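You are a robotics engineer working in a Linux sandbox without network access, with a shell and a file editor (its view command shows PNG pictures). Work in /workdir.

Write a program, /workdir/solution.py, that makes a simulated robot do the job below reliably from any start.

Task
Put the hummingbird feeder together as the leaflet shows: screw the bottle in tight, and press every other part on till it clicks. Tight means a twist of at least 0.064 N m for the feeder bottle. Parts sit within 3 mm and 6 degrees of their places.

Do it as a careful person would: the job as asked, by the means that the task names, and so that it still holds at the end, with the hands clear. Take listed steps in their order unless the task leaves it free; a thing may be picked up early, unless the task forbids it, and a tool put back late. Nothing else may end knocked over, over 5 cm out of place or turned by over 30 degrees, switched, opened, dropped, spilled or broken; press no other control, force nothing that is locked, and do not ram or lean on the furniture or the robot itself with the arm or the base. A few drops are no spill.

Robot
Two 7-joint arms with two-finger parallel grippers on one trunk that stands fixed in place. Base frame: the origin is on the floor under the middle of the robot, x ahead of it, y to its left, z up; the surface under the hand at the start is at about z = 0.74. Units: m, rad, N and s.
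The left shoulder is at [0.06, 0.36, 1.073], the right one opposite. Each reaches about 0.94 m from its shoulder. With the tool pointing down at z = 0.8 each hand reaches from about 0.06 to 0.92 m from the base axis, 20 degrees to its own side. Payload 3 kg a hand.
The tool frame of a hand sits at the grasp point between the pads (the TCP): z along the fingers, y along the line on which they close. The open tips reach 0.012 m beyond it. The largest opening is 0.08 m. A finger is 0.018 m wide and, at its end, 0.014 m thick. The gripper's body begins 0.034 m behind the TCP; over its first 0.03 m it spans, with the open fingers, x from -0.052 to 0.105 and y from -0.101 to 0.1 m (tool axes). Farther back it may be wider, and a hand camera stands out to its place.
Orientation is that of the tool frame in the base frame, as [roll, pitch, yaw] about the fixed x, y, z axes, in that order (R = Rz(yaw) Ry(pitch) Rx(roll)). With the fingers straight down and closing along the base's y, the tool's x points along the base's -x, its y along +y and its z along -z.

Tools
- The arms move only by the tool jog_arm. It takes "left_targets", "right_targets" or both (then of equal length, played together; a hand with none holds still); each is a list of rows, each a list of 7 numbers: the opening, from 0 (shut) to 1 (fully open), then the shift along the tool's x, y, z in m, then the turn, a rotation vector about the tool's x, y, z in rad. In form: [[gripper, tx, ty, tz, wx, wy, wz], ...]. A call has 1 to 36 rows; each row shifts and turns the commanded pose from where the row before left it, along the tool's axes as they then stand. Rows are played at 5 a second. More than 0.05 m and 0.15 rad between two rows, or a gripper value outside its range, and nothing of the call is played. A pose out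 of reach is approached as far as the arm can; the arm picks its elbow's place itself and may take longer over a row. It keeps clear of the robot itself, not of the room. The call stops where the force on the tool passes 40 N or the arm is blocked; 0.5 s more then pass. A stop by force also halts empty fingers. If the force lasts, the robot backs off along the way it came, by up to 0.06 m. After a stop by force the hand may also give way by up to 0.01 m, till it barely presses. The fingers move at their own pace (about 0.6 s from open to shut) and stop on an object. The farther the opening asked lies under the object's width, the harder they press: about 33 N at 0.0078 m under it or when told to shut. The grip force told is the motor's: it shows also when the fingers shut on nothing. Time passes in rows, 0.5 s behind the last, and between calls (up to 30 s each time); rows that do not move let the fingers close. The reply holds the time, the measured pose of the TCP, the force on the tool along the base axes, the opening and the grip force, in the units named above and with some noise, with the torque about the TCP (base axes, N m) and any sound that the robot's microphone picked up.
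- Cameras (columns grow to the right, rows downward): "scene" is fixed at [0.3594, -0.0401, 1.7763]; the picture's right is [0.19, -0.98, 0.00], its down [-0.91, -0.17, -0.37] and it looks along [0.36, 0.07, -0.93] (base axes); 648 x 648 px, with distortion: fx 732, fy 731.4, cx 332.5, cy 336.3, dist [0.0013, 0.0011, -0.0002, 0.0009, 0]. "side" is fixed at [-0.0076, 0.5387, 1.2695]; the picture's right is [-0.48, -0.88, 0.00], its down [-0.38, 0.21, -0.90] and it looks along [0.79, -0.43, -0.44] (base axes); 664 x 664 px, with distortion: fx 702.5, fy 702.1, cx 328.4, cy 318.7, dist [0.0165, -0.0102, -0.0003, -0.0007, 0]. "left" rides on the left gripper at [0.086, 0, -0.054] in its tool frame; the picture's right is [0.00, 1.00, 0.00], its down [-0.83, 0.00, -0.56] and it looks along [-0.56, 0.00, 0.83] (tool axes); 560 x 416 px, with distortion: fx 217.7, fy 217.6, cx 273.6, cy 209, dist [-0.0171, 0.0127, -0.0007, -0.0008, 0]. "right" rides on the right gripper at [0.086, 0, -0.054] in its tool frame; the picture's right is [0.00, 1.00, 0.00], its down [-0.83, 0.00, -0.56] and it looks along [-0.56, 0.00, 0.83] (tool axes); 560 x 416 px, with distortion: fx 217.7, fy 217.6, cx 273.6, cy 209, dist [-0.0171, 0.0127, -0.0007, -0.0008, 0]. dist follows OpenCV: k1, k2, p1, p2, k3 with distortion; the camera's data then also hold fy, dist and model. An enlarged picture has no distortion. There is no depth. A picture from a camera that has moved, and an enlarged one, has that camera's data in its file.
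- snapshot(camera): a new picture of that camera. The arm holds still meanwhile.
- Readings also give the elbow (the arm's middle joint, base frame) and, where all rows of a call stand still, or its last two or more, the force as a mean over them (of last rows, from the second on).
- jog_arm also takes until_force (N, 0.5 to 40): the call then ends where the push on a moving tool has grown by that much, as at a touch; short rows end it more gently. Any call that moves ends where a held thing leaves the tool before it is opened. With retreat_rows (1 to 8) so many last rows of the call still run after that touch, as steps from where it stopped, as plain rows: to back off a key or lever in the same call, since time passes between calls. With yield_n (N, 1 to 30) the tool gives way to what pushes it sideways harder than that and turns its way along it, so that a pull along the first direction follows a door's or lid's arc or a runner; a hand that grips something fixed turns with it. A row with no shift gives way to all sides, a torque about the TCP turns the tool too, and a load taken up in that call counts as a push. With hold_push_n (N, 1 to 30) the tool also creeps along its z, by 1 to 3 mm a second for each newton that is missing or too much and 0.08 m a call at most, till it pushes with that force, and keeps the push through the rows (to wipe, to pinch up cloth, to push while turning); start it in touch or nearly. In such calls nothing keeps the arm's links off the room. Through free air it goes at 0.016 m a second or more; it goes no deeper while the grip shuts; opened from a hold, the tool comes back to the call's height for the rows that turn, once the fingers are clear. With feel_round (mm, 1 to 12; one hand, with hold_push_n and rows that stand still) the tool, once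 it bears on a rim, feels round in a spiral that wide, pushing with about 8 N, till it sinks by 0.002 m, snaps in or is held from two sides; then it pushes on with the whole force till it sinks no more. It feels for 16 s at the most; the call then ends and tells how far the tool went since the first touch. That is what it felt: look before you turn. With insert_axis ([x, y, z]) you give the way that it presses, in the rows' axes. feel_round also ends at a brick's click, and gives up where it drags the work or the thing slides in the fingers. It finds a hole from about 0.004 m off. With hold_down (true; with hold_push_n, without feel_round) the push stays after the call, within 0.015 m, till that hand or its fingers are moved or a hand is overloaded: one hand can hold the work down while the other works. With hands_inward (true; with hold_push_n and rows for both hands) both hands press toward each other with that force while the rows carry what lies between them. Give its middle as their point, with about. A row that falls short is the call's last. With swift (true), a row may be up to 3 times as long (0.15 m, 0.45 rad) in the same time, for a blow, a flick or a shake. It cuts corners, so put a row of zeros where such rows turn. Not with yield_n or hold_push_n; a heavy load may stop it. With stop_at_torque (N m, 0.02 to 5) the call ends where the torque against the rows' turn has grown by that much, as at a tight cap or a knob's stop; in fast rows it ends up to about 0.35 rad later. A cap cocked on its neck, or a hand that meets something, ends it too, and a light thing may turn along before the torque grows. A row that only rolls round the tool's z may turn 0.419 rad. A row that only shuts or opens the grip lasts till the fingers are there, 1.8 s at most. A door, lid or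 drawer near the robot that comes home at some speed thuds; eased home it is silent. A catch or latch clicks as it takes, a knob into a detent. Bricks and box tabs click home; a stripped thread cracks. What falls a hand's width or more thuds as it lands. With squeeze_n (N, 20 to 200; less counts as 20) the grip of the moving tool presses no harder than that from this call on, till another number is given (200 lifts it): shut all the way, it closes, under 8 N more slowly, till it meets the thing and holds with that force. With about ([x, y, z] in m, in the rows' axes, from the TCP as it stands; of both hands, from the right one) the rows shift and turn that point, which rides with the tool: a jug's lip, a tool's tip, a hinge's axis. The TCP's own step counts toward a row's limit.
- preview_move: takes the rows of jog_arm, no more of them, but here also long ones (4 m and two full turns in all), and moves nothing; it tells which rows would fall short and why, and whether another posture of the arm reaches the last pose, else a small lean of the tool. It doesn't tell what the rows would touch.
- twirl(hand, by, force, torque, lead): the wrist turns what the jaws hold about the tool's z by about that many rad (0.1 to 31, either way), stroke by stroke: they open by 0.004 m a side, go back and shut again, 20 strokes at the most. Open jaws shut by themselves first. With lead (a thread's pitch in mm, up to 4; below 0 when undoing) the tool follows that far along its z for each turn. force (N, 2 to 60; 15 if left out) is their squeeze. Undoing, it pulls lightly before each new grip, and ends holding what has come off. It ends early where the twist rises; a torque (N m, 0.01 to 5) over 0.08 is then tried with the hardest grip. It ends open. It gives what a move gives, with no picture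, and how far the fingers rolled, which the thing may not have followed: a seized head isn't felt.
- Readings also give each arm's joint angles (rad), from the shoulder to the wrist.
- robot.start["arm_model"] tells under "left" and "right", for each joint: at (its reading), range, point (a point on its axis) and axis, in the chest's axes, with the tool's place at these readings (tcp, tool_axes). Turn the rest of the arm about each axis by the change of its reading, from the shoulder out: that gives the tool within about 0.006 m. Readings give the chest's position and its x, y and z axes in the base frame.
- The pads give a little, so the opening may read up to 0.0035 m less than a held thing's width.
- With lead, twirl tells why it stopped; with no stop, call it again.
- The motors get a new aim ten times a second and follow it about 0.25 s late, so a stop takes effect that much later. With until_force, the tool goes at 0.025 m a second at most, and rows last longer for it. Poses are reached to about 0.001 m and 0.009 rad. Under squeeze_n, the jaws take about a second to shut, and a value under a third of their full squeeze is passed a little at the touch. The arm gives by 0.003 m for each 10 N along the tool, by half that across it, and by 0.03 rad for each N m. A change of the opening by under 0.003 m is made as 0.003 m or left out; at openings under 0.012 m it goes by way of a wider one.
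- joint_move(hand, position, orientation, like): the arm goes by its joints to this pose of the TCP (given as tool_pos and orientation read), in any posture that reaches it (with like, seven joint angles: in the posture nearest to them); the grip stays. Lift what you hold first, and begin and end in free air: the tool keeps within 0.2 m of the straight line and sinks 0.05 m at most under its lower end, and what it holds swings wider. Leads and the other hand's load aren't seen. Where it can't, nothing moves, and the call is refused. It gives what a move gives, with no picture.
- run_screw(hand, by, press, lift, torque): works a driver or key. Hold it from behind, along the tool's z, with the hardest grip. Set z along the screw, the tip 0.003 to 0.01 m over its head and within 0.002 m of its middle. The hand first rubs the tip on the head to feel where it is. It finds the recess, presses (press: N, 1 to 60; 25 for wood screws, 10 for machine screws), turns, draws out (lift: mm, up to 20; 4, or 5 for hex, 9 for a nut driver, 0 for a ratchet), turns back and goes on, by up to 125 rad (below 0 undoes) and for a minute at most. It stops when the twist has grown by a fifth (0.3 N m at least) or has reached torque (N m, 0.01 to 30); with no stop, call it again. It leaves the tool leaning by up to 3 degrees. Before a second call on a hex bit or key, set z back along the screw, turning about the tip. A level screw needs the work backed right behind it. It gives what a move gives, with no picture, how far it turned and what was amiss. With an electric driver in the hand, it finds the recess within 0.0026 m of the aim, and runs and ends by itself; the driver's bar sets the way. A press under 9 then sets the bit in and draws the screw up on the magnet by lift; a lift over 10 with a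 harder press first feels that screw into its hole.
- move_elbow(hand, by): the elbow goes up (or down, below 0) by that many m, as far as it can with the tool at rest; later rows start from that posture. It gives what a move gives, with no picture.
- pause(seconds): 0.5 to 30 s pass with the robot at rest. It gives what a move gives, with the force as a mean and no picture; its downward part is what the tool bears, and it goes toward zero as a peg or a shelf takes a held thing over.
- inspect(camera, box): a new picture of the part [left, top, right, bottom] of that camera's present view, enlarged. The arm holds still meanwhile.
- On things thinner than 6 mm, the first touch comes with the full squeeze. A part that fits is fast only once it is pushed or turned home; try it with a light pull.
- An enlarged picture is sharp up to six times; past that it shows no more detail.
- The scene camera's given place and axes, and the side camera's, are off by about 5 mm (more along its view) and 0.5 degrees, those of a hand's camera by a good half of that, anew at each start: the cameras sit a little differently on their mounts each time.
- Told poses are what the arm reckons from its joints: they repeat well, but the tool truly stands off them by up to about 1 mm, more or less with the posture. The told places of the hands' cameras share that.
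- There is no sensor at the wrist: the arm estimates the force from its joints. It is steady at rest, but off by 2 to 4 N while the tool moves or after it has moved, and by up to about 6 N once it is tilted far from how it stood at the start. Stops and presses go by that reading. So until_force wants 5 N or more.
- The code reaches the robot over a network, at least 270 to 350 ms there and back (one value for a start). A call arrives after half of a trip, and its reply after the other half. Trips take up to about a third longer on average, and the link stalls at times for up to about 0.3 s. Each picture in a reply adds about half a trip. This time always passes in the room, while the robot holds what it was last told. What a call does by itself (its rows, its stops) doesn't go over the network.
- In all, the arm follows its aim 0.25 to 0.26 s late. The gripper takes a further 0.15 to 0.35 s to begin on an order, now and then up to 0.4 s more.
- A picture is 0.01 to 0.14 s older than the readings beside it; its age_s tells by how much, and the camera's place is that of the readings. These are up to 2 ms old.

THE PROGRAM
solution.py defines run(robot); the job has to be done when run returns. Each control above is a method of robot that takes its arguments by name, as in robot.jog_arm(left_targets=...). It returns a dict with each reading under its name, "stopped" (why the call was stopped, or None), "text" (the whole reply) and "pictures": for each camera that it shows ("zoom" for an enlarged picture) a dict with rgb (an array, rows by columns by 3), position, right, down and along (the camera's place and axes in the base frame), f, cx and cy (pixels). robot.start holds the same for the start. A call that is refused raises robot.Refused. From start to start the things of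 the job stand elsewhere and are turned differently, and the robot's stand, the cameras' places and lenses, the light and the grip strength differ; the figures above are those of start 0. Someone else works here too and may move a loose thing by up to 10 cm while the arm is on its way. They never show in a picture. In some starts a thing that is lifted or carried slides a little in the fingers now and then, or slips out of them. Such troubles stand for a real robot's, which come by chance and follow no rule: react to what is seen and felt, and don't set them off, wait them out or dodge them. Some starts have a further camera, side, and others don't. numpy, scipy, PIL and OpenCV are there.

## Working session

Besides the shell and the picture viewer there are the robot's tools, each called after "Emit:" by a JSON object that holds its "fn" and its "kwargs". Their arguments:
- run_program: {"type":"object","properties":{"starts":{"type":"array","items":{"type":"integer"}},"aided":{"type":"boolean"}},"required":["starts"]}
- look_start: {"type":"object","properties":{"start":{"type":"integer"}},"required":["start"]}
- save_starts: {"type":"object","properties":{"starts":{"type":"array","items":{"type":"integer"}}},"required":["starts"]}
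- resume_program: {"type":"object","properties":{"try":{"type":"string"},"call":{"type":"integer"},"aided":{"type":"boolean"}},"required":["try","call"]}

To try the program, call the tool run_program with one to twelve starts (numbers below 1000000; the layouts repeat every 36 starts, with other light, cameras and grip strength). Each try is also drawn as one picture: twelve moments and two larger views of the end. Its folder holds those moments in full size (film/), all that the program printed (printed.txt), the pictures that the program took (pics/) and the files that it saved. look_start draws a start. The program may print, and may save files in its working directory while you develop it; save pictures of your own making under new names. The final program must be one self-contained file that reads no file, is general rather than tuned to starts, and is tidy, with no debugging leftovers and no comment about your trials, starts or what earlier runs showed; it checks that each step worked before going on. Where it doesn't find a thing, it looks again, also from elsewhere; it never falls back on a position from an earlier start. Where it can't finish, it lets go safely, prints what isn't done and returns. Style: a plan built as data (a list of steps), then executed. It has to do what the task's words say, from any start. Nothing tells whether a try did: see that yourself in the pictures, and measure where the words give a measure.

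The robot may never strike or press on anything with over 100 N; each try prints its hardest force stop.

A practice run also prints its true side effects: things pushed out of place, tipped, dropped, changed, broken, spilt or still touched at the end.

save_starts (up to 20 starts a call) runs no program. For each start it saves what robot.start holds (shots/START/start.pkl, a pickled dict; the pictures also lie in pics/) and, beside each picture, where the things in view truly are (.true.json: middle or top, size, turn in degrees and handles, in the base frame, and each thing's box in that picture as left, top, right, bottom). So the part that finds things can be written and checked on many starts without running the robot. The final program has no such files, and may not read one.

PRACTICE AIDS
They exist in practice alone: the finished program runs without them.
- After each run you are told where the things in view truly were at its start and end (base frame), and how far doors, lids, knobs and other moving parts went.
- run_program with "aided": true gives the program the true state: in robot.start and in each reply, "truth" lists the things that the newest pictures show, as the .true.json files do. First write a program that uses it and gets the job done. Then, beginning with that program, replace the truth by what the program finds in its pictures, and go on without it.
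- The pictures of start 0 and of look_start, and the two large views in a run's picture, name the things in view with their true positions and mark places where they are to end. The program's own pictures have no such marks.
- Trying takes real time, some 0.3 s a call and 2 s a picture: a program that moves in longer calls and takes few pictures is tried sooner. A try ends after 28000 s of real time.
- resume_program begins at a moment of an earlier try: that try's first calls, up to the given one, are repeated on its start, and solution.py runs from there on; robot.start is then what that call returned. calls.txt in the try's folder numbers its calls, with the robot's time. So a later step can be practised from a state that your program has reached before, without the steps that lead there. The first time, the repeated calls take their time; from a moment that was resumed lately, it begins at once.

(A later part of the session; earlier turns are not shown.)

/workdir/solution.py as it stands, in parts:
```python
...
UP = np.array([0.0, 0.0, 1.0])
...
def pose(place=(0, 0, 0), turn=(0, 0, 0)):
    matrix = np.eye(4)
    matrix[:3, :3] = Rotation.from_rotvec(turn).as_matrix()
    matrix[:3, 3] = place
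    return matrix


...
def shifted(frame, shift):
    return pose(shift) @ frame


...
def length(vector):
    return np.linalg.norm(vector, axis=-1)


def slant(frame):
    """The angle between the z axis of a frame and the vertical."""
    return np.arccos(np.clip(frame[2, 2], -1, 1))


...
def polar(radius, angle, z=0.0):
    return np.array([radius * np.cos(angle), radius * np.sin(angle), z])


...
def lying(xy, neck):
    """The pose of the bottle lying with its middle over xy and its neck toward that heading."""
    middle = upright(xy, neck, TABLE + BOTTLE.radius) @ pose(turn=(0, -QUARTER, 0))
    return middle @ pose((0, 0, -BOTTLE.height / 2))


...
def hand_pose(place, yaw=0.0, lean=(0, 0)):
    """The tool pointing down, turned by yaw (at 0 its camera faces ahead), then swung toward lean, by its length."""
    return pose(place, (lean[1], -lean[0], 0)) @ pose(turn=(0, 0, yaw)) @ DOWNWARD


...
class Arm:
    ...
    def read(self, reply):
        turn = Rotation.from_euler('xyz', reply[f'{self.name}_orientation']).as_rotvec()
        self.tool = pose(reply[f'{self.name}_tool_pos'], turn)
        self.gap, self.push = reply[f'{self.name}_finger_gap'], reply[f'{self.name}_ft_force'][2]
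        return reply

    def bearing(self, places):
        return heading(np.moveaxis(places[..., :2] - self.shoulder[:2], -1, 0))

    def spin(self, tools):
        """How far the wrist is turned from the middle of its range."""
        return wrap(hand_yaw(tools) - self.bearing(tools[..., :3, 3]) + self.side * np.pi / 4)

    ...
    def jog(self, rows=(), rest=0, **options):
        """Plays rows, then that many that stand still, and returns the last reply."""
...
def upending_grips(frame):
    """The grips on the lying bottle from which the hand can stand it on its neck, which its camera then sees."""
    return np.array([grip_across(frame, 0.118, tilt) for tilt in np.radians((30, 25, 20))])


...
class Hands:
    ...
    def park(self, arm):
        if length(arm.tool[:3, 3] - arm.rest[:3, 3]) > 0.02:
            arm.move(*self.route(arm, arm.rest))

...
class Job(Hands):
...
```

Emit:
{"fn": "run_program", "kwargs": {"starts": [0,2,3,4,5,6,7,8], "aided": true}}

```text
start 0: the program ran to its end; ended at 505 s after 262 calls; force stops 0; side effects: none; picture: runs/019_start0/film.png
truly, at the start (base frame, m): nectar dish middle [0.801, 0.121, 0.761], turned -84.0 degrees; feeder cover middle [0.757, 0.376, 0.752], turned 157.0 degrees; feeder flower middle [0.569, 0.306, 0.749], turned -42.0 degrees; bee guard middle [0.707, -0.115, 0.748], turned 33.0 degrees; feeder flower middle [0.599, 0.068, 0.749], turned 163.0 degrees; bee guard middle [0.633, -0.251, 0.748], turned -55.0 degrees; feeder flower middle [0.649, 0.191, 0.749], turned 52.0 degrees; bee guard middle [0.67, -0.163, 0.748], turned -17.0 degrees; feeder flower middle [0.556, 0.149, 0.749], turned -37.0 degrees; bee guard middle [0.817, -0.076, 0.748], turned 178.0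 degrees; feeder bottle middle [0.88, -0.237, 0.768], turned -130.0 degrees; hanger cap middle [0.812, -0.337, 0.76], turned 121.0 degrees; draining peg middle [0.792, -0.182, 0.761], turned -72.0 degrees
truly, at the end (base frame, m): nectar dish middle [0.635, 0.008, 0.761], turned -84.0 degrees; feeder cover middle [0.635, 0.008, 0.77], turned -174.0 degrees; feeder flower middle [0.64, -0.042, 0.776], turned -140.0 degrees; bee guard middle [0.685, 0.013, 0.787], turned 68.0 degrees; feeder flower middle [0.63, 0.057, 0.776], turned 79.0 degrees; bee guard middle [0.585, 0.002, 0.787], turned -91.0 degrees; feeder flower middle [0.685, 0.013, 0.776], turned 78.0 degrees; bee guard middle [0.63, 0.057, 0.787], turned -52.0 degrees; feeder flower middle [0.585, 0.002, 0.776], turned 76.0 degrees; bee guard middle [0.64, -0.042, 0.787], turned -115.0 degrees; feeder bottle middle [0.88, -0.237, 0.768], turned -130.0 degrees; hanger cap middle [0.812, -0.337, 0.76], turned 121.0 degrees; garden door middle [-0.01, -0.584, 0.916], turned to 0.0 degrees (shut 0.0, open 85.0)
truly, parts that move: garden door turns from 0 (shut) to 85 (open) degrees: 0 at the start, 0 to 0 on the way, 0 at the end
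setback (stand the bottle on the draining peg): the bottle is out of reach
setback (stand the bottle on the draining peg): the bottle is out of reach
setback (stand the bottle on the draining peg): the bottle is out of reach
setback (stand the bottle on the draining peg): the bottle is out of reach
not done: stand the bottle on the draining peg; set the bottle into the dish; screw the bottle tight; press th

start 2: the program ran to its end; ended at 561 s after 291 calls; force stops 1, the hardest at 40 N; side effects: garden door is still touched; picture: runs/019_start2/film.png
truly, at the start (base frame, m): nectar dish middle [0.722, 0.081, 0.761], turned -90.0 degrees; feeder cover middle [0.698, 0.307, 0.752], turned 31.0 degrees; feeder flower middle [0.566, 0.051, 0.749], turned -110.0 degrees; bee guard middle [0.682, -0.233, 0.748], turned 5.0 degrees; feeder flower middle [0.823, 0.467, 0.749], turned 176.0 degrees; bee guard middle [0.67, -0.156, 0.748], turned -153.0 degrees; feeder flower middle [0.556, 0.347, 0.749], turned 125.0 degrees; bee guard middle [0.628, -0.291, 0.748], turned -130.0 degrees; feeder flower middle [0.635, 0.566, 0.749], turned -93.0 degrees; bee guard middle [0.822, -0.314, 0.748], turned -73.0 degrees; feeder bottle middle [0.648, -0.08, 0.768], turned 36.0 degrees; hanger cap middle [0.582, -0.238, 0.76], turned -177.0 degrees; draining peg middle [0.772, -0.129, 0.761], turned -90.0 degrees
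truly, at the end (base frame, m): nectar dish middle [0.635, 0.071, 0.761], turned -96.0 degrees; feeder cover middle [0.635, 0.071, 0.77], turned -6.0 degrees; feeder flower middle [0.685, 0.066, 0.776], turned -61.0 degrees; bee guard middle [0.64, 0.121, 0.787], turned -5.0 degrees; feeder flower middle [0.64, 0.121, 0.776], turned 137.0 degrees; bee guard middle [0.585, 0.076, 0.787], turned -126.0 degrees; feeder flower middle [0.585, 0.076, 0.776], turned 139.0 degrees; bee guard middle [0.685, 0.066, 0.787], turned -127.0 degrees; feeder flower middle [0.63, 0.021, 0.776], turned -152.0 degrees; bee guard middle [0.63, 0.021, 0.787], turned -144.0 degrees; feeder bottle middle [0.635, 0.071, 0.848], turned 124.0 degrees; hanger cap middle [0.582, -0.238, 0.76], turned -177.0 degrees; draining peg middle [0.772, -0.129, 0.761], turned -90.0 degrees
truly, parts that move: garden door turns from 0 (shut) to 85 (open) degrees: 0 at the start, 0 to 0 on the way, 0 at the end
setback (stand the bottle on the draining peg): the right arm stopped in row 4 (right hand): the arm was block
setback (screw the bottle tight): the right arm stopped in row 8 (right hand): the arm was blocked; the comman
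setback (screw the bottle tight): the right arm stopped in row 3 (right hand): the arm was blocked; the comman
setback (screw the bottle tight): the right arm stopped in row 3 (right hand): the arm was blocked (forearm on
setback (screw the bottle tight): the right arm stopped in row 3 (right hand): the force on the tool passed it
setback (take the hands away): the right arm stopped in row 3 (right hand): the arm was blocked (forearm on so
setback (take the hands away): the right arm stopped in row 3 (right hand): the arm was blocked; the commanded
setback (take the hands away): the right arm stopped in row 3 (right hand): the arm was blocked; the commanded
setback (take the hands away): the right arm stopped in row 2 (right hand): the arm was blocked; the commanded
not done: screw the bottle tight; press the hanger cap on

start 3: the program ran to its end; ended at 697 s after 362 calls; force stops 2, the hardest at 40 N; side effects: none; picture: runs/019_start3/film.png
truly, at the start (base frame, m): nectar dish middle [0.761, -0.012, 0.761], turned 178.0 degrees; feeder cover middle [0.834, 0.27, 0.752], turned 88.0 degrees; feeder flower middle [0.631, 0.134, 0.749], turned 152.0 degrees; bee guard middle [0.558, -0.105, 0.748], turned 86.0 degrees; feeder flower middle [0.557, 0.066, 0.749], turned 42.0 degrees; bee guard middle [0.819, -0.253, 0.748], turned -6.0 degrees; feeder flower middle [0.711, 0.166, 0.749], turned -172.0 degrees; bee guard middle [0.651, -0.329, 0.748], turned 21.0 degrees; feeder flower middle [0.695, 0.432, 0.749], turned -86.0 degrees; bee guard middle [0.605, -0.264, 0.748], turned -7.0 degrees; feeder bottle middle [0.626, -0.389, 0.768], turned 3.0 degrees; hanger cap middle [0.581, -0.17, 0.76], turned -98.0 degrees; draining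 peg middle [0.772, -0.179, 0.761], turned -90.0 degrees
truly, at the end (base frame, m): nectar dish middle [0.665, -0.028, 0.761], turned 120.0 degrees; feeder cover middle [0.665, -0.028, 0.77], turned -60.0 degrees; feeder flower middle [0.708, -0.002, 0.776], turned 157.0 degrees; bee guard middle [0.69, -0.071, 0.787], turned -2.0 degrees; feeder flower middle [0.639, 0.016, 0.776], turned 8.0 degrees; bee guard middle [0.639, 0.016, 0.787], turned -119.0 degrees; feeder flower middle [0.69, -0.071, 0.776], turned 84.0 degrees; bee guard middle [0.622, -0.053, 0.787], turned 121.0 degrees; feeder flower middle [0.622, -0.053, 0.776], turned 151.0 degrees; bee guard middle [0.708, -0.002, 0.787], turned 60.0 degrees; feeder bottle middle [0.665, -0.028, 0.843], turned -60.0 degrees; hanger cap middle [0.665, -0.028, 0.931], turned -153.0 degrees
setback (take the hands away): the right arm stopped in row 11 (right hand): the force on the tool passed its 
setback (take the hands away): the right arm stopped in row 1 (right hand): the arm was blocked; the commanded
setback (take the hands away): the right arm stopped in row 3 (right hand): the arm was blocked; the commanded
setback (take the hands away): the right arm stopped in row 3 (right hand): the arm was blocked; the commanded
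setback (take the hands away): the right arm stopped in row 3 (right hand): the arm was blocked; the commanded
setback (take the hands away): the right arm stopped in row 4 (right hand): the force on the tool passed its l
setback (take the hands away): the right arm stopped in row 3 (right hand): the arm was blocked; the commanded
setback (take the hands away): the right arm stopped in row 3 (right hand): the arm was blocked; the commanded
not done:

start 4: the program ran to its end; ended at 771 s after 396 calls; force stops 0; side effects: none; picture: runs/019_start4/film.png
truly, at the start (base frame, m): nectar dish middle [0.694, -0.14, 0.761], turned -90.0 degrees; feeder cover middle [0.82, 0.083, 0.752], turned -180.0 degrees; feeder flower middle [0.691, 0.247, 0.749], turned 131.0 degrees; bee guard middle [0.618, 0.017, 0.748], turned -58.0 degrees; feeder flower middle [0.672, 0.151, 0.749], turned 35.0 degrees; bee guard middle [0.599, -0.289, 0.748], turned 2.0 degrees; feeder flower middle [0.614, 0.335, 0.749], turned -27.0 degrees; bee guard middle [0.562, -0.122, 0.748], turned 139.0 degrees; feeder flower middle [0.665, 0.069, 0.749], turned -156.0 degrees; bee guard middle [0.702, -0.512, 0.748], turned 27.0 degrees; feeder bottle middle [0.867, -0.227, 0.768], turned -85.0 degrees; hanger cap middle [0.723, -0.42, 0.76], turned -164.0 degrees; draining peg middle [0.772, -0.329, 0.761], turned -90.0 degrees
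truly, at the end (base frame, m): nectar dish middle [0.643, -0.07, 0.761], turned -152.0 degrees; feeder cover middle [0.643, -0.07, 0.77], turned 29.0 degrees; feeder flower middle [0.619, -0.026, 0.776], turned 15.0 degrees; bee guard middle [0.667, -0.114, 0.787], turned 179.0 degrees; feeder flower middle [0.687, -0.046, 0.776], turned 11.0 degrees; bee guard middle [0.619, -0.026, 0.787], turned -62.0 degrees; feeder flower middle [0.599, -0.094, 0.776], turned -59.0 degrees; bee guard middle [0.687, -0.046, 0.787], turned 118.0 degrees; feeder flower middle [0.667, -0.114, 0.776], turned 85.0 degrees; bee guard middle [0.599, -0.094, 0.787], turned 59.0 degrees; feeder bottle middle [0.643, -0.07, 0.843], turned -51.0 degrees; hanger cap middle [0.643, -0.07, 0.929], turned -155.0 degrees
the feeder is together

start 5: the program ran to its end; ended at 672 s after 360 calls; force stops 0; side effects: none; picture: runs/019_start5/film.png
truly, at the start (base frame, m): nectar dish middle [0.605, -0.441, 0.761], turned 154.0 degrees; feeder cover middle [0.839, -0.317, 0.752], turned -146.0 degrees; feeder flower middle [0.662, -0.16, 0.749], turned 45.0 degrees; bee guard middle [0.617, -0.216, 0.748], turned 89.0 degrees; feeder flower middle [0.518, -0.294, 0.749], turned -136.0 degrees; bee guard middle [0.273, -0.586, 0.748], turned -129.0 degrees; feeder flower middle [0.81, -0.08, 0.749], turned 50.0 degrees; bee guard middle [0.337, -0.714, 0.748], turned -70.0 degrees; feeder flower middle [0.747, -0.188, 0.749], turned 85.0 degrees; bee guard middle [0.443, -0.329, 0.748], turned -152.0 degrees; feeder bottle middle [0.277, -0.661, 0.768], turned -106.0 degrees; hanger cap middle [0.527, -0.709, 0.76], turned 149.0 degrees; draining peg middle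 [0.49, -0.601, 0.761], turned -135.0 degrees
truly, at the end (base frame, m): nectar dish middle [0.608, -0.446, 0.761], turned 83.0 degrees; feeder cover middle [0.608, -0.446, 0.77], turned 174.0 degrees; feeder flower middle [0.658, -0.452, 0.776], turned 46.0 degrees; bee guard middle [0.658, -0.452, 0.787], turned 83.0 degrees; feeder flower middle [0.603, -0.496, 0.776], turned 118.0 degrees; bee guard middle [0.613, -0.397, 0.787], turned 142.0 degrees; feeder flower middle [0.558, -0.441, 0.776], turned -21.0 degrees; bee guard middle [0.558, -0.441, 0.787], turned -36.0 degrees; feeder flower middle [0.613, -0.397, 0.776], turned -94.0 degrees; bee guard middle [0.603, -0.496, 0.787], turned 84.0 degrees; feeder bottle middle [0.608, -0.446, 0.843], turned -108.0 degrees; hanger cap middle [0.608, -0.446, 0.929], turned 171.0 degrees; draining peg middle [0.492, -0.602, 0.761], turned -135.0 degrees
setback (press bee guard 3 on): the bee guard is not where it was
the feeder is together

start 6: the program ran to its end; ended at 715 s after 362 calls; force stops 0; side effects: none; picture: runs/019_start6/film.png
truly, at the start (base frame, m): nectar dish middle [0.736, -0.063, 0.761], turned -89.0 degrees; feeder cover middle [0.71, 0.165, 0.752], turned 4.0 degrees; feeder flower middle [0.72, 0.345, 0.749], turned 134.0 degrees; bee guard middle [0.567, -0.052, 0.748], turned 89.0 degrees; feeder flower middle [0.577, 0.115, 0.749], turned -5.0 degrees; bee guard middle [0.626, -0.226, 0.748], turned -87.0 degrees; feeder flower middle [0.609, 0.383, 0.749], turned -98.0 degrees; bee guard middle [0.675, -0.314, 0.748], turned 27.0 degrees; feeder flower middle [0.583, 0.257, 0.749], turned 12.0 degrees; bee guard middle [0.652, -0.458, 0.748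], turned 38.0 degrees; feeder bottle middle [0.79, -0.329, 0.768], turned -172.0 degrees; hanger cap middle [0.573, -0.241, 0.76], turned -37.0 degrees; draining peg middle [0.768, -0.238, 0.761], turned -61.0 degrees
truly, at the end (base frame, m): nectar dish middle [0.655, -0.046, 0.761], turned -151.0 degrees; feeder cover middle [0.655, -0.046, 0.77], turned -151.0 degrees; feeder flower middle [0.679, -0.09, 0.776], turned 12.0 degrees; bee guard middle [0.679, -0.09, 0.787], turned 119.0 degrees; feeder flower middle [0.611, -0.07, 0.776], turned -130.0 degrees; bee guard middle [0.631, -0.002, 0.787], turned 178.0 degrees; feeder flower middle [0.631, -0.002, 0.776], turned -130.0 degrees; bee guard middle [0.699, -0.022, 0.787], turned 60.0 degrees; feeder flower middle [0.699, -0.022, 0.776], turned 11.0 degrees; bee guard middle [0.611, -0.07, 0.787], turned 58.0 degrees; feeder bottle middle [0.655, -0.046, 0.843], turned -50.0 degrees; hanger cap middle [0.655, -0.046, 0.929], turned -149.0 degrees
the feeder is together

start 7: the program ran to its end; ended at 783 s after 401 calls; force stops 1, the hardest at 40 N; side effects: none; picture: runs/019_start7/film.png
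truly, at the start (base frame, m): nectar dish middle [0.755, 0.149, 0.761], turned -96.0 degrees; feeder cover middle [0.761, 0.374, 0.752], turned -168.0 degrees; feeder flower middle [0.59, 0.178, 0.749], turned 94.0 degrees; bee guard middle [0.596, -0.264, 0.748], turned 0.0 degrees; feeder flower middle [0.579, -0.011, 0.749], turned 113.0 degrees; bee guard middle [0.643, -0.097, 0.748], turned 35.0 degrees; feeder flower middle [0.595, 0.459, 0.749], turned 163.0 degrees; bee guard middle [0.594, -0.379, 0.748], turned -17.0 degrees; feeder flower middle [0.701, 0.566, 0.749], turned 24.0 degrees; bee guard middle [0.59, 0.126, 0.748], turned -166.0 degrees; feeder bottle middle [0.623, -0.301, 0.768], turned -153.0 degrees; hanger cap middle [0.573, -0.118, 0.76], turned -176.0 degrees; draining peg middle [0.772, -0.129, 0.761], turned -90.0 degrees
truly, at the end (base frame, m): nectar dish middle [0.632, 0.015, 0.761], turned -99.0 degrees; feeder cover middle [0.632, 0.015, 0.77], turned 171.0 degrees; feeder flower middle [0.64, 0.064, 0.776], turned 60.0 degrees; bee guard middle [0.624, -0.035, 0.787], turned 50.0 degrees; feeder flower middle [0.681, 0.007, 0.776], turned 136.0 degrees; bee guard middle [0.583, 0.023, 0.787], turned -127.0 degrees; feeder flower middle [0.583, 0.023, 0.776], turned -152.0 degrees; bee guard middle [0.64, 0.064, 0.787], turned -7.0 degrees; feeder flower middle [0.624, -0.035, 0.776], turned 12.0 degrees; bee guard middle [0.681, 0.007, 0.787], turned -128.0 degrees; feeder bottle middle [0.632, 0.015, 0.848], turned 131.0 degrees; hanger cap middle [0.573, -0.118, 0.76], turned -176.0 degrees; garden door middle [-0.01, -0.584, 0.916], turned to 0.0 degrees (shut 0.0, open 85.0)
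truly, parts that move: garden door turns from 0 (shut) to 85 (open) degrees: 0 at the start, 0 to 0 on the way, 0 at the end
setback (press bee guard 2 on): no way to grip the bee guard
setback (press bee guard 3 on): the bottle is not where it was
setback (press bee guard 4 on): no way to grip the bee guard
setback (stand the bottle on the draining peg): the bottle did not slide over the draining peg
setback (stand the bottle on the draining peg): the bottle slipped out of the fingers
setback (screw the bottle tight): the right arm stopped in row 13 (right hand): the arm was blocked; the comma
setback (screw the bottle tight): the right arm stopped in row 3 (right hand): the arm was blocked; the comman
setback (screw the bottle tight): the right arm stopped in row 3 (right hand): the force on the tool passed it
setback (screw the bottle tight): the right arm stopped in row 3 (right hand): the arm was blocked (forearm on
setback (take the hands away): the right arm stopped in row 4 (right hand): the arm was blocked (forearm on so
setback (take the hands away): the right arm stopped in row 4 (right hand): the arm was blocked (forearm on so
setback (take the hands away): the right arm stopped in row 3 (right hand): the arm was blocked; the commanded
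not done: screw the bottle tight; press the hanger cap on

start 8: the program ran to its end; ended at 713 s after 362 calls; force stops 0; side effects: none; picture: runs/019_start8/film.png
truly, at the start (base frame, m): nectar dish middle [0.73, 0.028, 0.761], turned -89.0 degrees; feeder cover middle [0.907, 0.275, 0.752], turned 176.0 degrees; feeder flower middle [0.73, 0.266, 0.749], turned 94.0 degrees; bee guard middle [0.777, 0.212, 0.748], turned -79.0 degrees; feeder flower middle [0.544, 0.024, 0.749], turned -155.0 degrees; bee guard middle [0.545, 0.132, 0.748], turned 74.0 degrees; feeder flower middle [0.63, 0.263, 0.749], turned 110.0 degrees; bee guard middle [0.663, -0.401, 0.748], turned -68.0 degrees; feeder flower middle [0.66, 0.326, 0.749], turned -157.0 degrees; bee guard middle [0.643, -0.358, 0.748], turned -56.0 degrees; feeder bottle middle [0.596, -0.218, 0.768], turned -134.0 degrees; hanger cap middle [0.855, -0.2, 0.76], turned 11.0 degrees; draining peg middle [0.772, -0.179, 0.761], turned -90.0 degrees
truly, at the end (base frame, m): nectar dish middle [0.681, -0.021, 0.761], turned -136.0 degrees; feeder cover middle [0.681, -0.021, 0.77], turned 134.0 degrees; feeder flower middle [0.715, -0.057, 0.776], turned 170.0 degrees; bee guard middle [0.715, -0.057, 0.787], turned -166.0 degrees; feeder flower middle [0.645, -0.056, 0.776], turned -120.0 degrees; bee guard middle [0.645, -0.056, 0.787], turned 13.0 degrees; feeder flower middle [0.646, 0.015, 0.776], turned 28.0 degrees; bee guard middle [0.716, 0.014, 0.787], turned 14.0 degrees; feeder flower middle [0.716, 0.014, 0.776], turned 26.0 degrees; bee guard middle [0.646, 0.015, 0.787], turned -46.0 degrees; feeder bottle middle [0.681, -0.021, 0.843], turned -60.0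 degrees; hanger cap middle [0.681, -0.021, 0.929], turned -136.0 degrees
setback (set the bottle into the dish): the right arm stopped in row 11 (right hand): the force on the tool ch
the feeder is together
```

```bash
cd /workdir && for s in 2 3 7; do echo == $s; grep -n -B9 -m1 "blocked\|passed its" runs/019_start$s/log.txt | cut -c1-230; done; grep -h "end;" runs/019*/log.txt;  grep -n -B9 -m1 "screw the bottle tight): " runs/019_start2/log.txt | cut -c1-230
```

```text
== 2
203-[489s #258]    heldfit 0.64
204-[489s #258]    heldfit 0.67
205-[489s #258]    heldfit 0.67
206-[489s #258]    heldfit 0.65
207-[489s #258]    heldfit 0.65
208-[489s #258]   in hand: shift [ 2.4  0.4 -6.2] turn [ 0.   3.3 -0. ] err=[0.8 0.5] z=[0.804, 0.96] tilt=3
209-[493s #260]   touch from [-0.6  0.5 32.2]
210-[498s #261]    jog right {'until_force': 6} [0.769, -0.1276, 0.8724] f [-0.1, -0.9, 5.0] tz 0.06 gap 0.055 the force on the tool changed by as much as w 
211-[498s #261]   touched at [ 1.   0.7 -0.3]
212:[501s #263]    jog right {} [0.7331, -0.1175, 0.8837] f [-0.5, -0.4, 6.0] tz -0.06 gap 0.08 the arm was blocked; the commanded pose is no ['the right forearm leant on something, up to 12 N', 'stops so far: 1']
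== 3
286-[665s #347]   touched at [ 0.2 -0.5  3. ]
287-[667s #348]    jog right {'hold_push_n': 10} [0.6639, -0.0282, 0.9254] f [-0.7, -1.3, 9.7] tz -0.07 gap 0.037  
288-[669s #349]    jog right {'hold_push_n': 18} [0.6639, -0.028, 0.9251] f [-1.5, -3.0, 18.6] tz -0.05 gap 0.037  
289-[671s #350]    jog right {'hold_push_n': 25} [0.6642, -0.0273, 0.9235] f [-4.6, -3.6, 23.6] tz -0.06 gap 0.037  
290-[673s #351]    jog right {'hold_push_n': 30} [0.6641, -0.0276, 0.9217] f [-5.7, -4.9, 29.0] tz 0.03 gap 0.037  ['heard: snap']
291-[676s #352]    jog right {} [0.6649, -0.0269, 0.9214] f [0.1, -0.8, 0.4] tz -0.02 gap 0.0489  ['heard: pop']
292-[678s #354]   saw dish [ 0.6651 -0.027 ] yaw 30.1 0.93 err=[0.1 1. ] z=[0.74, 0.782] tilt=0
293-[678s #354] confirm hanger cap 0.93 [0.0004 0.0003 0.0018] -3.8
294-[678s #354] done: press the hanger cap on
295:[682s #355]    jog right {} [0.4561, -0.2585, 1.0248] f [-0.2, -0.8, -0.5] tz -0.06 gap 0.0489 the force on the tool passed its limit at 40  ['the right forearm leant on something, up to 34 N', 'stops so far: 1, the hardest at
== 7
294-[744s #385]   saw dish [0.6311 0.013 ] yaw -8.3 0.89 err=[0.1 0. ] z=[0.74, 0.782] tilt=0
295-[749s #387]   touch from [ 0.  -0.6 19.3]
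296-[751s #388]    jog right {'until_force': 6} [0.6314, 0.0125, 0.9021] f [2.7, 0.1, 2.3] tz 0.13 gap 0.0558 the force on the tool changed by as much as w 
297-[751s #388]   touched at [-0.2 -0.4  8.8]
298-[759s #389]    jog right {'hold_push_n': 6} [0.6316, 0.0149, 0.8996] f [-0.8, -1.8, 6.0] tz 0.1 gap 0.0558  
299-[760s #390]    jog right {'hold_push_n': 6} [0.6317, 0.0149, 0.8995] f [-1.8, -0.1, 4.4] tz 0.1 gap 0.0558  
300-[760s #391]   saw dish [0.6316 0.0149] yaw -9.1 0.96 err=[-0.4 -0.1] z=[0.74, 0.782] tilt=0
301-[760s #391]   turned 4.05 dish followed 0.01 z 0.8995
302-[764s #393] done: set the bottle into the dish
303:[768s #394]    jog right {} [0.4297, -0.2698, 1.0196] f [0.5, 0.9, -1.8] tz 0.16 gap 0.0679 the arm was blocked; the commanded pose is no ['the right forearm leant on something, up to 50 N', 'stops so far: 1']
[505s #262] end; real 537 elbow -0.3671 2
[561s #291] end; real 591 elbow -0.4732 290
[697s #362] end; real 744 elbow -0.5249 355
[771s #396] end; real 793 elbow -0.566 396
[672s #360] end; real 737 elbow -0.5341 287
[715s #362] end; real 746 elbow -0.5321 275
[783s #401] end; real 772 elbow -0.467 396
[712s #362] end; real 747 elbow -0.442 207
239-[534s #278]   touched at [0.2 0.3 8.9]
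240-[542s #279]    jog right {'hold_push_n': 6} [0.6359, 0.0703, 0.8997] f [2.4, -1.4, 6.7] tz 0.13 gap 0.0555  ['stops so far: 1']
241-[543s #280]    jog right {'hold_push_n': 6} [0.6351, 0.0706, 0.8997] f [2.0, -1.2, 4.3] tz 0.04 gap 0.0555  ['stops so far: 1']
242-[543s #281]   saw dish [0.6347 0.0708] yaw -6.6 0.98 err=[-0.3 -0.2] z=[0.74, 0.782] tilt=0
243-[543s #281]   turned 4.11 dish followed 0.09 z 0.8997
244-[545s #282]    jog right {} [0.6351, 0.0706, 0.8997] f [2.2, -0.2, 0.6] tz 0.02 gap 0.0675  ['stops so far: 1']
245-[547s #283]    jog right {} [0.6349, 0.0705, 0.9374] f [-3.0, -0.9, 0.3] tz 0.04 gap 0.0675  ['stops so far: 1']
246-[547s #283] done: set the bottle into the dish
247-[550s #284]    jog right {} [0.5341, -0.0848, 0.9832] f [-0.1, -0.8, -0.1] tz -0.18 gap 0.0675 the arm was blocked; the commanded pose is no ['the right forearm leant on something, up to 66 N', 'stops so far: 2']
248:[550s #284] setback (screw the bottle tight): the right arm stopped in row 8 (right hand): the arm was blocked; the commanded pose is now the measured one
```

```bash
cd /workdir && cat > dev/e10.py <<'E'


np.set_printoptions(precision=2,suppress=True,linewidth=200)
def run(robot):
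    job=Job(robot); L,R=job.arms
    job.park(L); out=[]
    def show(tag,r):
        e=np.array(r['right_elbow'])-R.shoulder; w=R.tool[:3,3]-0.207*R.tool[:3,2]-R.shoulder
        sw=-(np.cross(UP,w)/length(w[:2]))@e
        out.append(f"{tag:8s} p {R.tool[:3,3]} spin {R.spin(R.tool):5.2f} lean {np.degrees(np.pi-slant(R.tool)):3.0f} swing {sw:5.2f} ey {e[1]-0.36:.2f} q {np.array(r['right_joint angles'])} {(r['stopped'] or '')[:30]}")
    def go(tag,*st,chunk=12):
        rows=R.rows(st)
        for i in range(0,len(rows),chunk):
            r=R.jog(rows[i:i+chunk]); show(tag,r)
    def spun(xy,z,s): return hand_pose((*xy,z),R.bearing(np.array(xy))+s+np.pi/4)
    peg=np.array([0.772,-0.129]); dish=(0.635,0.07)
    go('dish',spun(dish,0.95,0),chunk=36)
    go('wind',spun(dish,0.95,2.15))
    go('unwind',spun(dish,0.95,-2.15))
    go('park',R.rest,chunk=6)
    go('dish',spun(dish,0.95,2.15),chunk=36)
    go('park',R.rest,chunk=6)
    go('grip',shifted(upending_grips(lying((0.63,-0.3),-1.5))[0],0.12*UP),chunk=36)
    a=R.bearing(peg)-0.55
    goal=hand_pose((*peg,0.93),a,polar(np.radians(60),a)[:2])
    go('peg',goal,chunk=8)
    go('back',goal@pose((0,0,-0.06)))
    go('above',spun(peg,0.98,0),chunk=6)
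    go('dish',spun(dish,0.95,2.15))
    go('unwind',spun(dish,0.95,-2.15))
    r=R.read(robot.move_elbow(hand='right',by=0.2)); show('elbow',r); out.append(r['text'][:200])
    go('park',R.rest,chunk=6)
    open('log.txt','w').write('\n'.join(out))
E
cat src/*.py dev/e10.py > solution.py
```

```text
(no output)
```

Emit:
{"fn": "run_program", "kwargs": {"starts": [4], "aided": true}}

```text
start 4: the program ran to its end; ended at 90 s after 36 calls; force stops 0; side effects: none; picture: runs/020_start4/film.png
truly, at the start (base frame, m): nectar dish middle [0.694, -0.14, 0.761], turned -90.0 degrees; feeder cover middle [0.82, 0.083, 0.752], turned -180.0 degrees; feeder flower middle [0.691, 0.247, 0.749], turned 131.0 degrees; bee guard middle [0.618, 0.017, 0.748], turned -58.0 degrees; feeder flower middle [0.672, 0.151, 0.749], turned 35.0 degrees; bee guard middle [0.599, -0.289, 0.748], turned 2.0 degrees; feeder flower middle [0.614, 0.335, 0.749], turned -27.0 degrees; bee guard middle [0.562, -0.122, 0.748], turned 139.0 degrees; feeder flower middle [0.665, 0.069, 0.749], turned -156.0 degrees; bee guard middle [0.702, -0.512, 0.748], turned 27.0 degrees; feeder bottle middle [0.867, -0.227, 0.768], turned -85.0 degrees; hanger cap middle [0.723, -0.42, 0.76], turned -164.0 degrees; draining peg middle [0.772, -0.329, 0.761], turned -90.0 degrees
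truly, at the end (base frame, m): nectar dish middle [0.694, -0.14, 0.761], turned -90.0 degrees; feeder cover middle [0.82, 0.083, 0.752], turned -180.0 degrees; feeder flower middle [0.691, 0.247, 0.749], turned 131.0 degrees; bee guard middle [0.618, 0.017, 0.748], turned -58.0 degrees; feeder flower middle [0.672, 0.151, 0.749], turned 35.0 degrees; bee guard middle [0.599, -0.289, 0.748], turned 2.0 degrees; feeder flower middle [0.614, 0.335, 0.749], turned -27.0 degrees; bee guard middle [0.562, -0.122, 0.748], turned 139.0 degrees; feeder flower middle [0.665, 0.069, 0.749], turned -156.0 degrees; bee guard middle [0.702, -0.512, 0.748], turned 27.0 degrees; feeder bottle middle [0.867, -0.227, 0.768], turned -85.0 degrees; hanger cap middle [0.723, -0.42, 0.76], turned -164.0 degrees
```

```bash
cd /workdir && cat runs/020*/log.txt
```

```text
dish     p [0.64 0.07 0.95] spin -0.00 lean   0 swing  0.04 ey -0.24 q [ 0.4   0.67  0.32  1.44 -0.22  1.07 -0.67] 
wind     p [0.64 0.07 0.95] spin  1.36 lean   0 swing  0.06 ey -0.26 q [ 0.24  0.72  0.54  1.44 -0.4   1.09 -1.94] 
wind     p [0.64 0.07 0.95] spin  2.15 lean   0 swing  0.08 ey -0.27 q [ 0.15  0.76  0.67  1.43 -0.5   1.11 -2.68] 
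unwind   p [0.64 0.07 0.95] spin  0.79 lean   0 swing  0.05 ey -0.25 q [ 0.31  0.69  0.44  1.44 -0.31  1.08 -1.41] 
unwind   p [0.63 0.07 0.95] spin -0.57 lean   0 swing  0.02 ey -0.23 q [ 0.48  0.66  0.21  1.44 -0.15  1.06 -0.14] 
unwind   p [0.64 0.07 0.95] spin -1.93 lean   0 swing -0.00 ey -0.21 q [ 0.65  0.65 -0.01  1.44  0.01  1.06  1.14] 
unwind   p [0.64 0.07 0.95] spin -2.15 lean   0 swing -0.01 ey -0.20 q [ 0.68  0.65 -0.05  1.44  0.04  1.06  1.35] 
park     p [ 0.52 -0.12  0.99] spin -1.69 lean   0 swing -0.00 ey -0.32 q [ 0.55  0.01 -0.07  2.27 -0.    0.86  0.9 ] 
park     p [ 0.4  -0.31  1.04] spin -1.05 lean   0 swing  0.05 ey -0.43 q [ 0.41 -0.63 -0.26  2.75 -0.17  1.01  0.4 ] 
park     p [ 0.36 -0.37  1.05] spin -0.75 lean   0 swing  0.09 ey -0.44 q [ 0.32 -0.84 -0.34  2.82 -0.27  1.14  0.2 ] 
dish     p [0.64 0.07 0.95] spin  2.15 lean   0 swing -0.03 ey -0.18 q [ 0.82  0.67 -0.24  1.44  0.17  1.06 -3.03] 
park     p [ 0.59 -0.02  0.97] spin  1.53 lean   0 swing -0.04 ey -0.23 q [ 0.96  0.38 -0.41  1.87  0.19  0.93 -2.44] 
park     p [ 0.53 -0.1   0.99] spin  0.94 lean   0 swing -0.01 ey -0.30 q [ 1.03  0.1  -0.53  2.2   0.05  0.86 -1.76] 
park     p [ 0.48 -0.18  1.01] spin  0.37 lean   0 swing  0.03 ey -0.38 q [ 0.93 -0.21 -0.52  2.46 -0.14  0.87 -1.05] 
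park     p [ 0.43 -0.26  1.02] spin -0.16 lean   0 swing  0.07 ey -0.45 q [ 0.72 -0.51 -0.46  2.66 -0.27  0.96 -0.42] 
park     p [ 0.38 -0.34  1.04] spin -0.62 lean   0 swing  0.09 ey -0.46 q [ 0.44 -0.77 -0.37  2.79 -0.29  1.1   0.08] 
park     p [ 0.36 -0.37  1.05] spin -0.75 lean   0 swing  0.09 ey -0.45 q [ 0.33 -0.85 -0.35  2.82 -0.28  1.15  0.21] 
grip     p [ 0.63 -0.26  0.89] spin  0.68 lean  30 swing -0.02 ey -0.27 q [ 0.59  0.43 -0.31  2.02 -0.49  0.92 -1.  ] 
peg      p [ 0.69 -0.2   0.91] spin -0.18 lean  35 swing -0.04 ey -0.24 q [ 0.83  0.49 -0.56  2.03 -0.65  0.48  0.07] 
peg      p [ 0.75 -0.15  0.92] spin -1.02 lean  52 swing -0.12 ey -0.14 q [ 1.17  0.85 -1.    1.94 -0.61  0.    1.17] 
peg      p [ 0.77 -0.13  0.93] spin -1.34 lean  60 swing -0.15 ey -0.10 q [ 1.25  1.07 -1.12  1.89 -0.39 -0.15  1.47] 
back     p [ 0.72 -0.12  0.96] spin -1.37 lean  60 swing -0.17 ey -0.09 q [ 1.44  1.   -1.22  2.06 -0.38 -0.15  1.45] 
above    p [ 0.74 -0.12  0.97] spin -0.82 lean  36 swing -0.04 ey -0.23 q [ 0.78  0.51 -0.47  1.87 -0.46  0.32  0.52] 
above    p [ 0.76 -0.13  0.98] spin -0.27 lean  12 swing -0.00 ey -0.27 q [ 0.38  0.59 -0.04  1.52 -0.12  0.85 -0.42] 
above    p [ 0.77 -0.13  0.98] spin -0.00 lean   0 swing  0.01 ey -0.28 q [ 0.27  0.73  0.06  1.21 -0.04  1.19 -0.77] 
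dish     p [ 0.7  -0.02  0.96] spin  1.18 lean   0 swing  0.04 ey -0.27 q [ 0.25  0.67  0.32  1.41 -0.23  1.1  -1.84] 
dish     p [0.63 0.07 0.95] spin  2.15 lean   0 swing  0.06 ey -0.26 q [ 0.24  0.72  0.53  1.44 -0.39  1.09 -2.73] 
unwind   p [0.64 0.07 0.95] spin  0.79 lean   0 swing  0.04 ey -0.24 q [ 0.4   0.67  0.31  1.44 -0.22  1.07 -1.46] 
unwind   p [0.63 0.07 0.95] spin -0.57 lean   0 swing  0.01 ey -0.21 q [ 0.6   0.64  0.06  1.45 -0.04  1.05 -0.2 ] 
unwind   p [0.64 0.07 0.95] spin -1.93 lean   0 swing -0.02 ey -0.19 q [ 0.76  0.65 -0.16  1.45  0.11  1.05  1.09] 
unwind   p [0.64 0.07 0.95] spin -2.16 lean   0 swing -0.02 ey -0.19 q [ 0.79  0.65 -0.19  1.45  0.14  1.06  1.3 ] 
elbow    p [0.64 0.07 0.95] spin -2.15 lean   0 swing -0.02 ey -0.19 q [ 0.79  0.65 -0.19  1.45  0.14  1.05  1.29] 
time: 84.1
left_tool_pos: [0.3596, 0.3703, 1.0498]
left_orientation: [-3.14, 0.0, -3.141]
left_ft_force: [0.1, 0.8, -1.1]
left_wrist_torque: [-0.01, -0.05, -0.17]
left_finger_gap: 0.08
left_grasp_forc
park     p [ 0.52 -0.12  0.99] spin -1.69 lean   1 swing -0.00 ey -0.32 q [ 0.71  0.01 -0.23  2.28  0.01  0.85  0.89] 
park     p [ 0.4  -0.31  1.04] spin -1.05 lean   0 swing  0.08 ey -0.45 q [ 0.54 -0.65 -0.38  2.74 -0.26  1.03  0.47] 
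park     p [ 0.36 -0.37  1.05] spin -0.75 lean   0 swing  0.12 ey -0.48 q [ 0.45 -0.88 -0.46  2.81 -0.38  1.18  0.29] 
```

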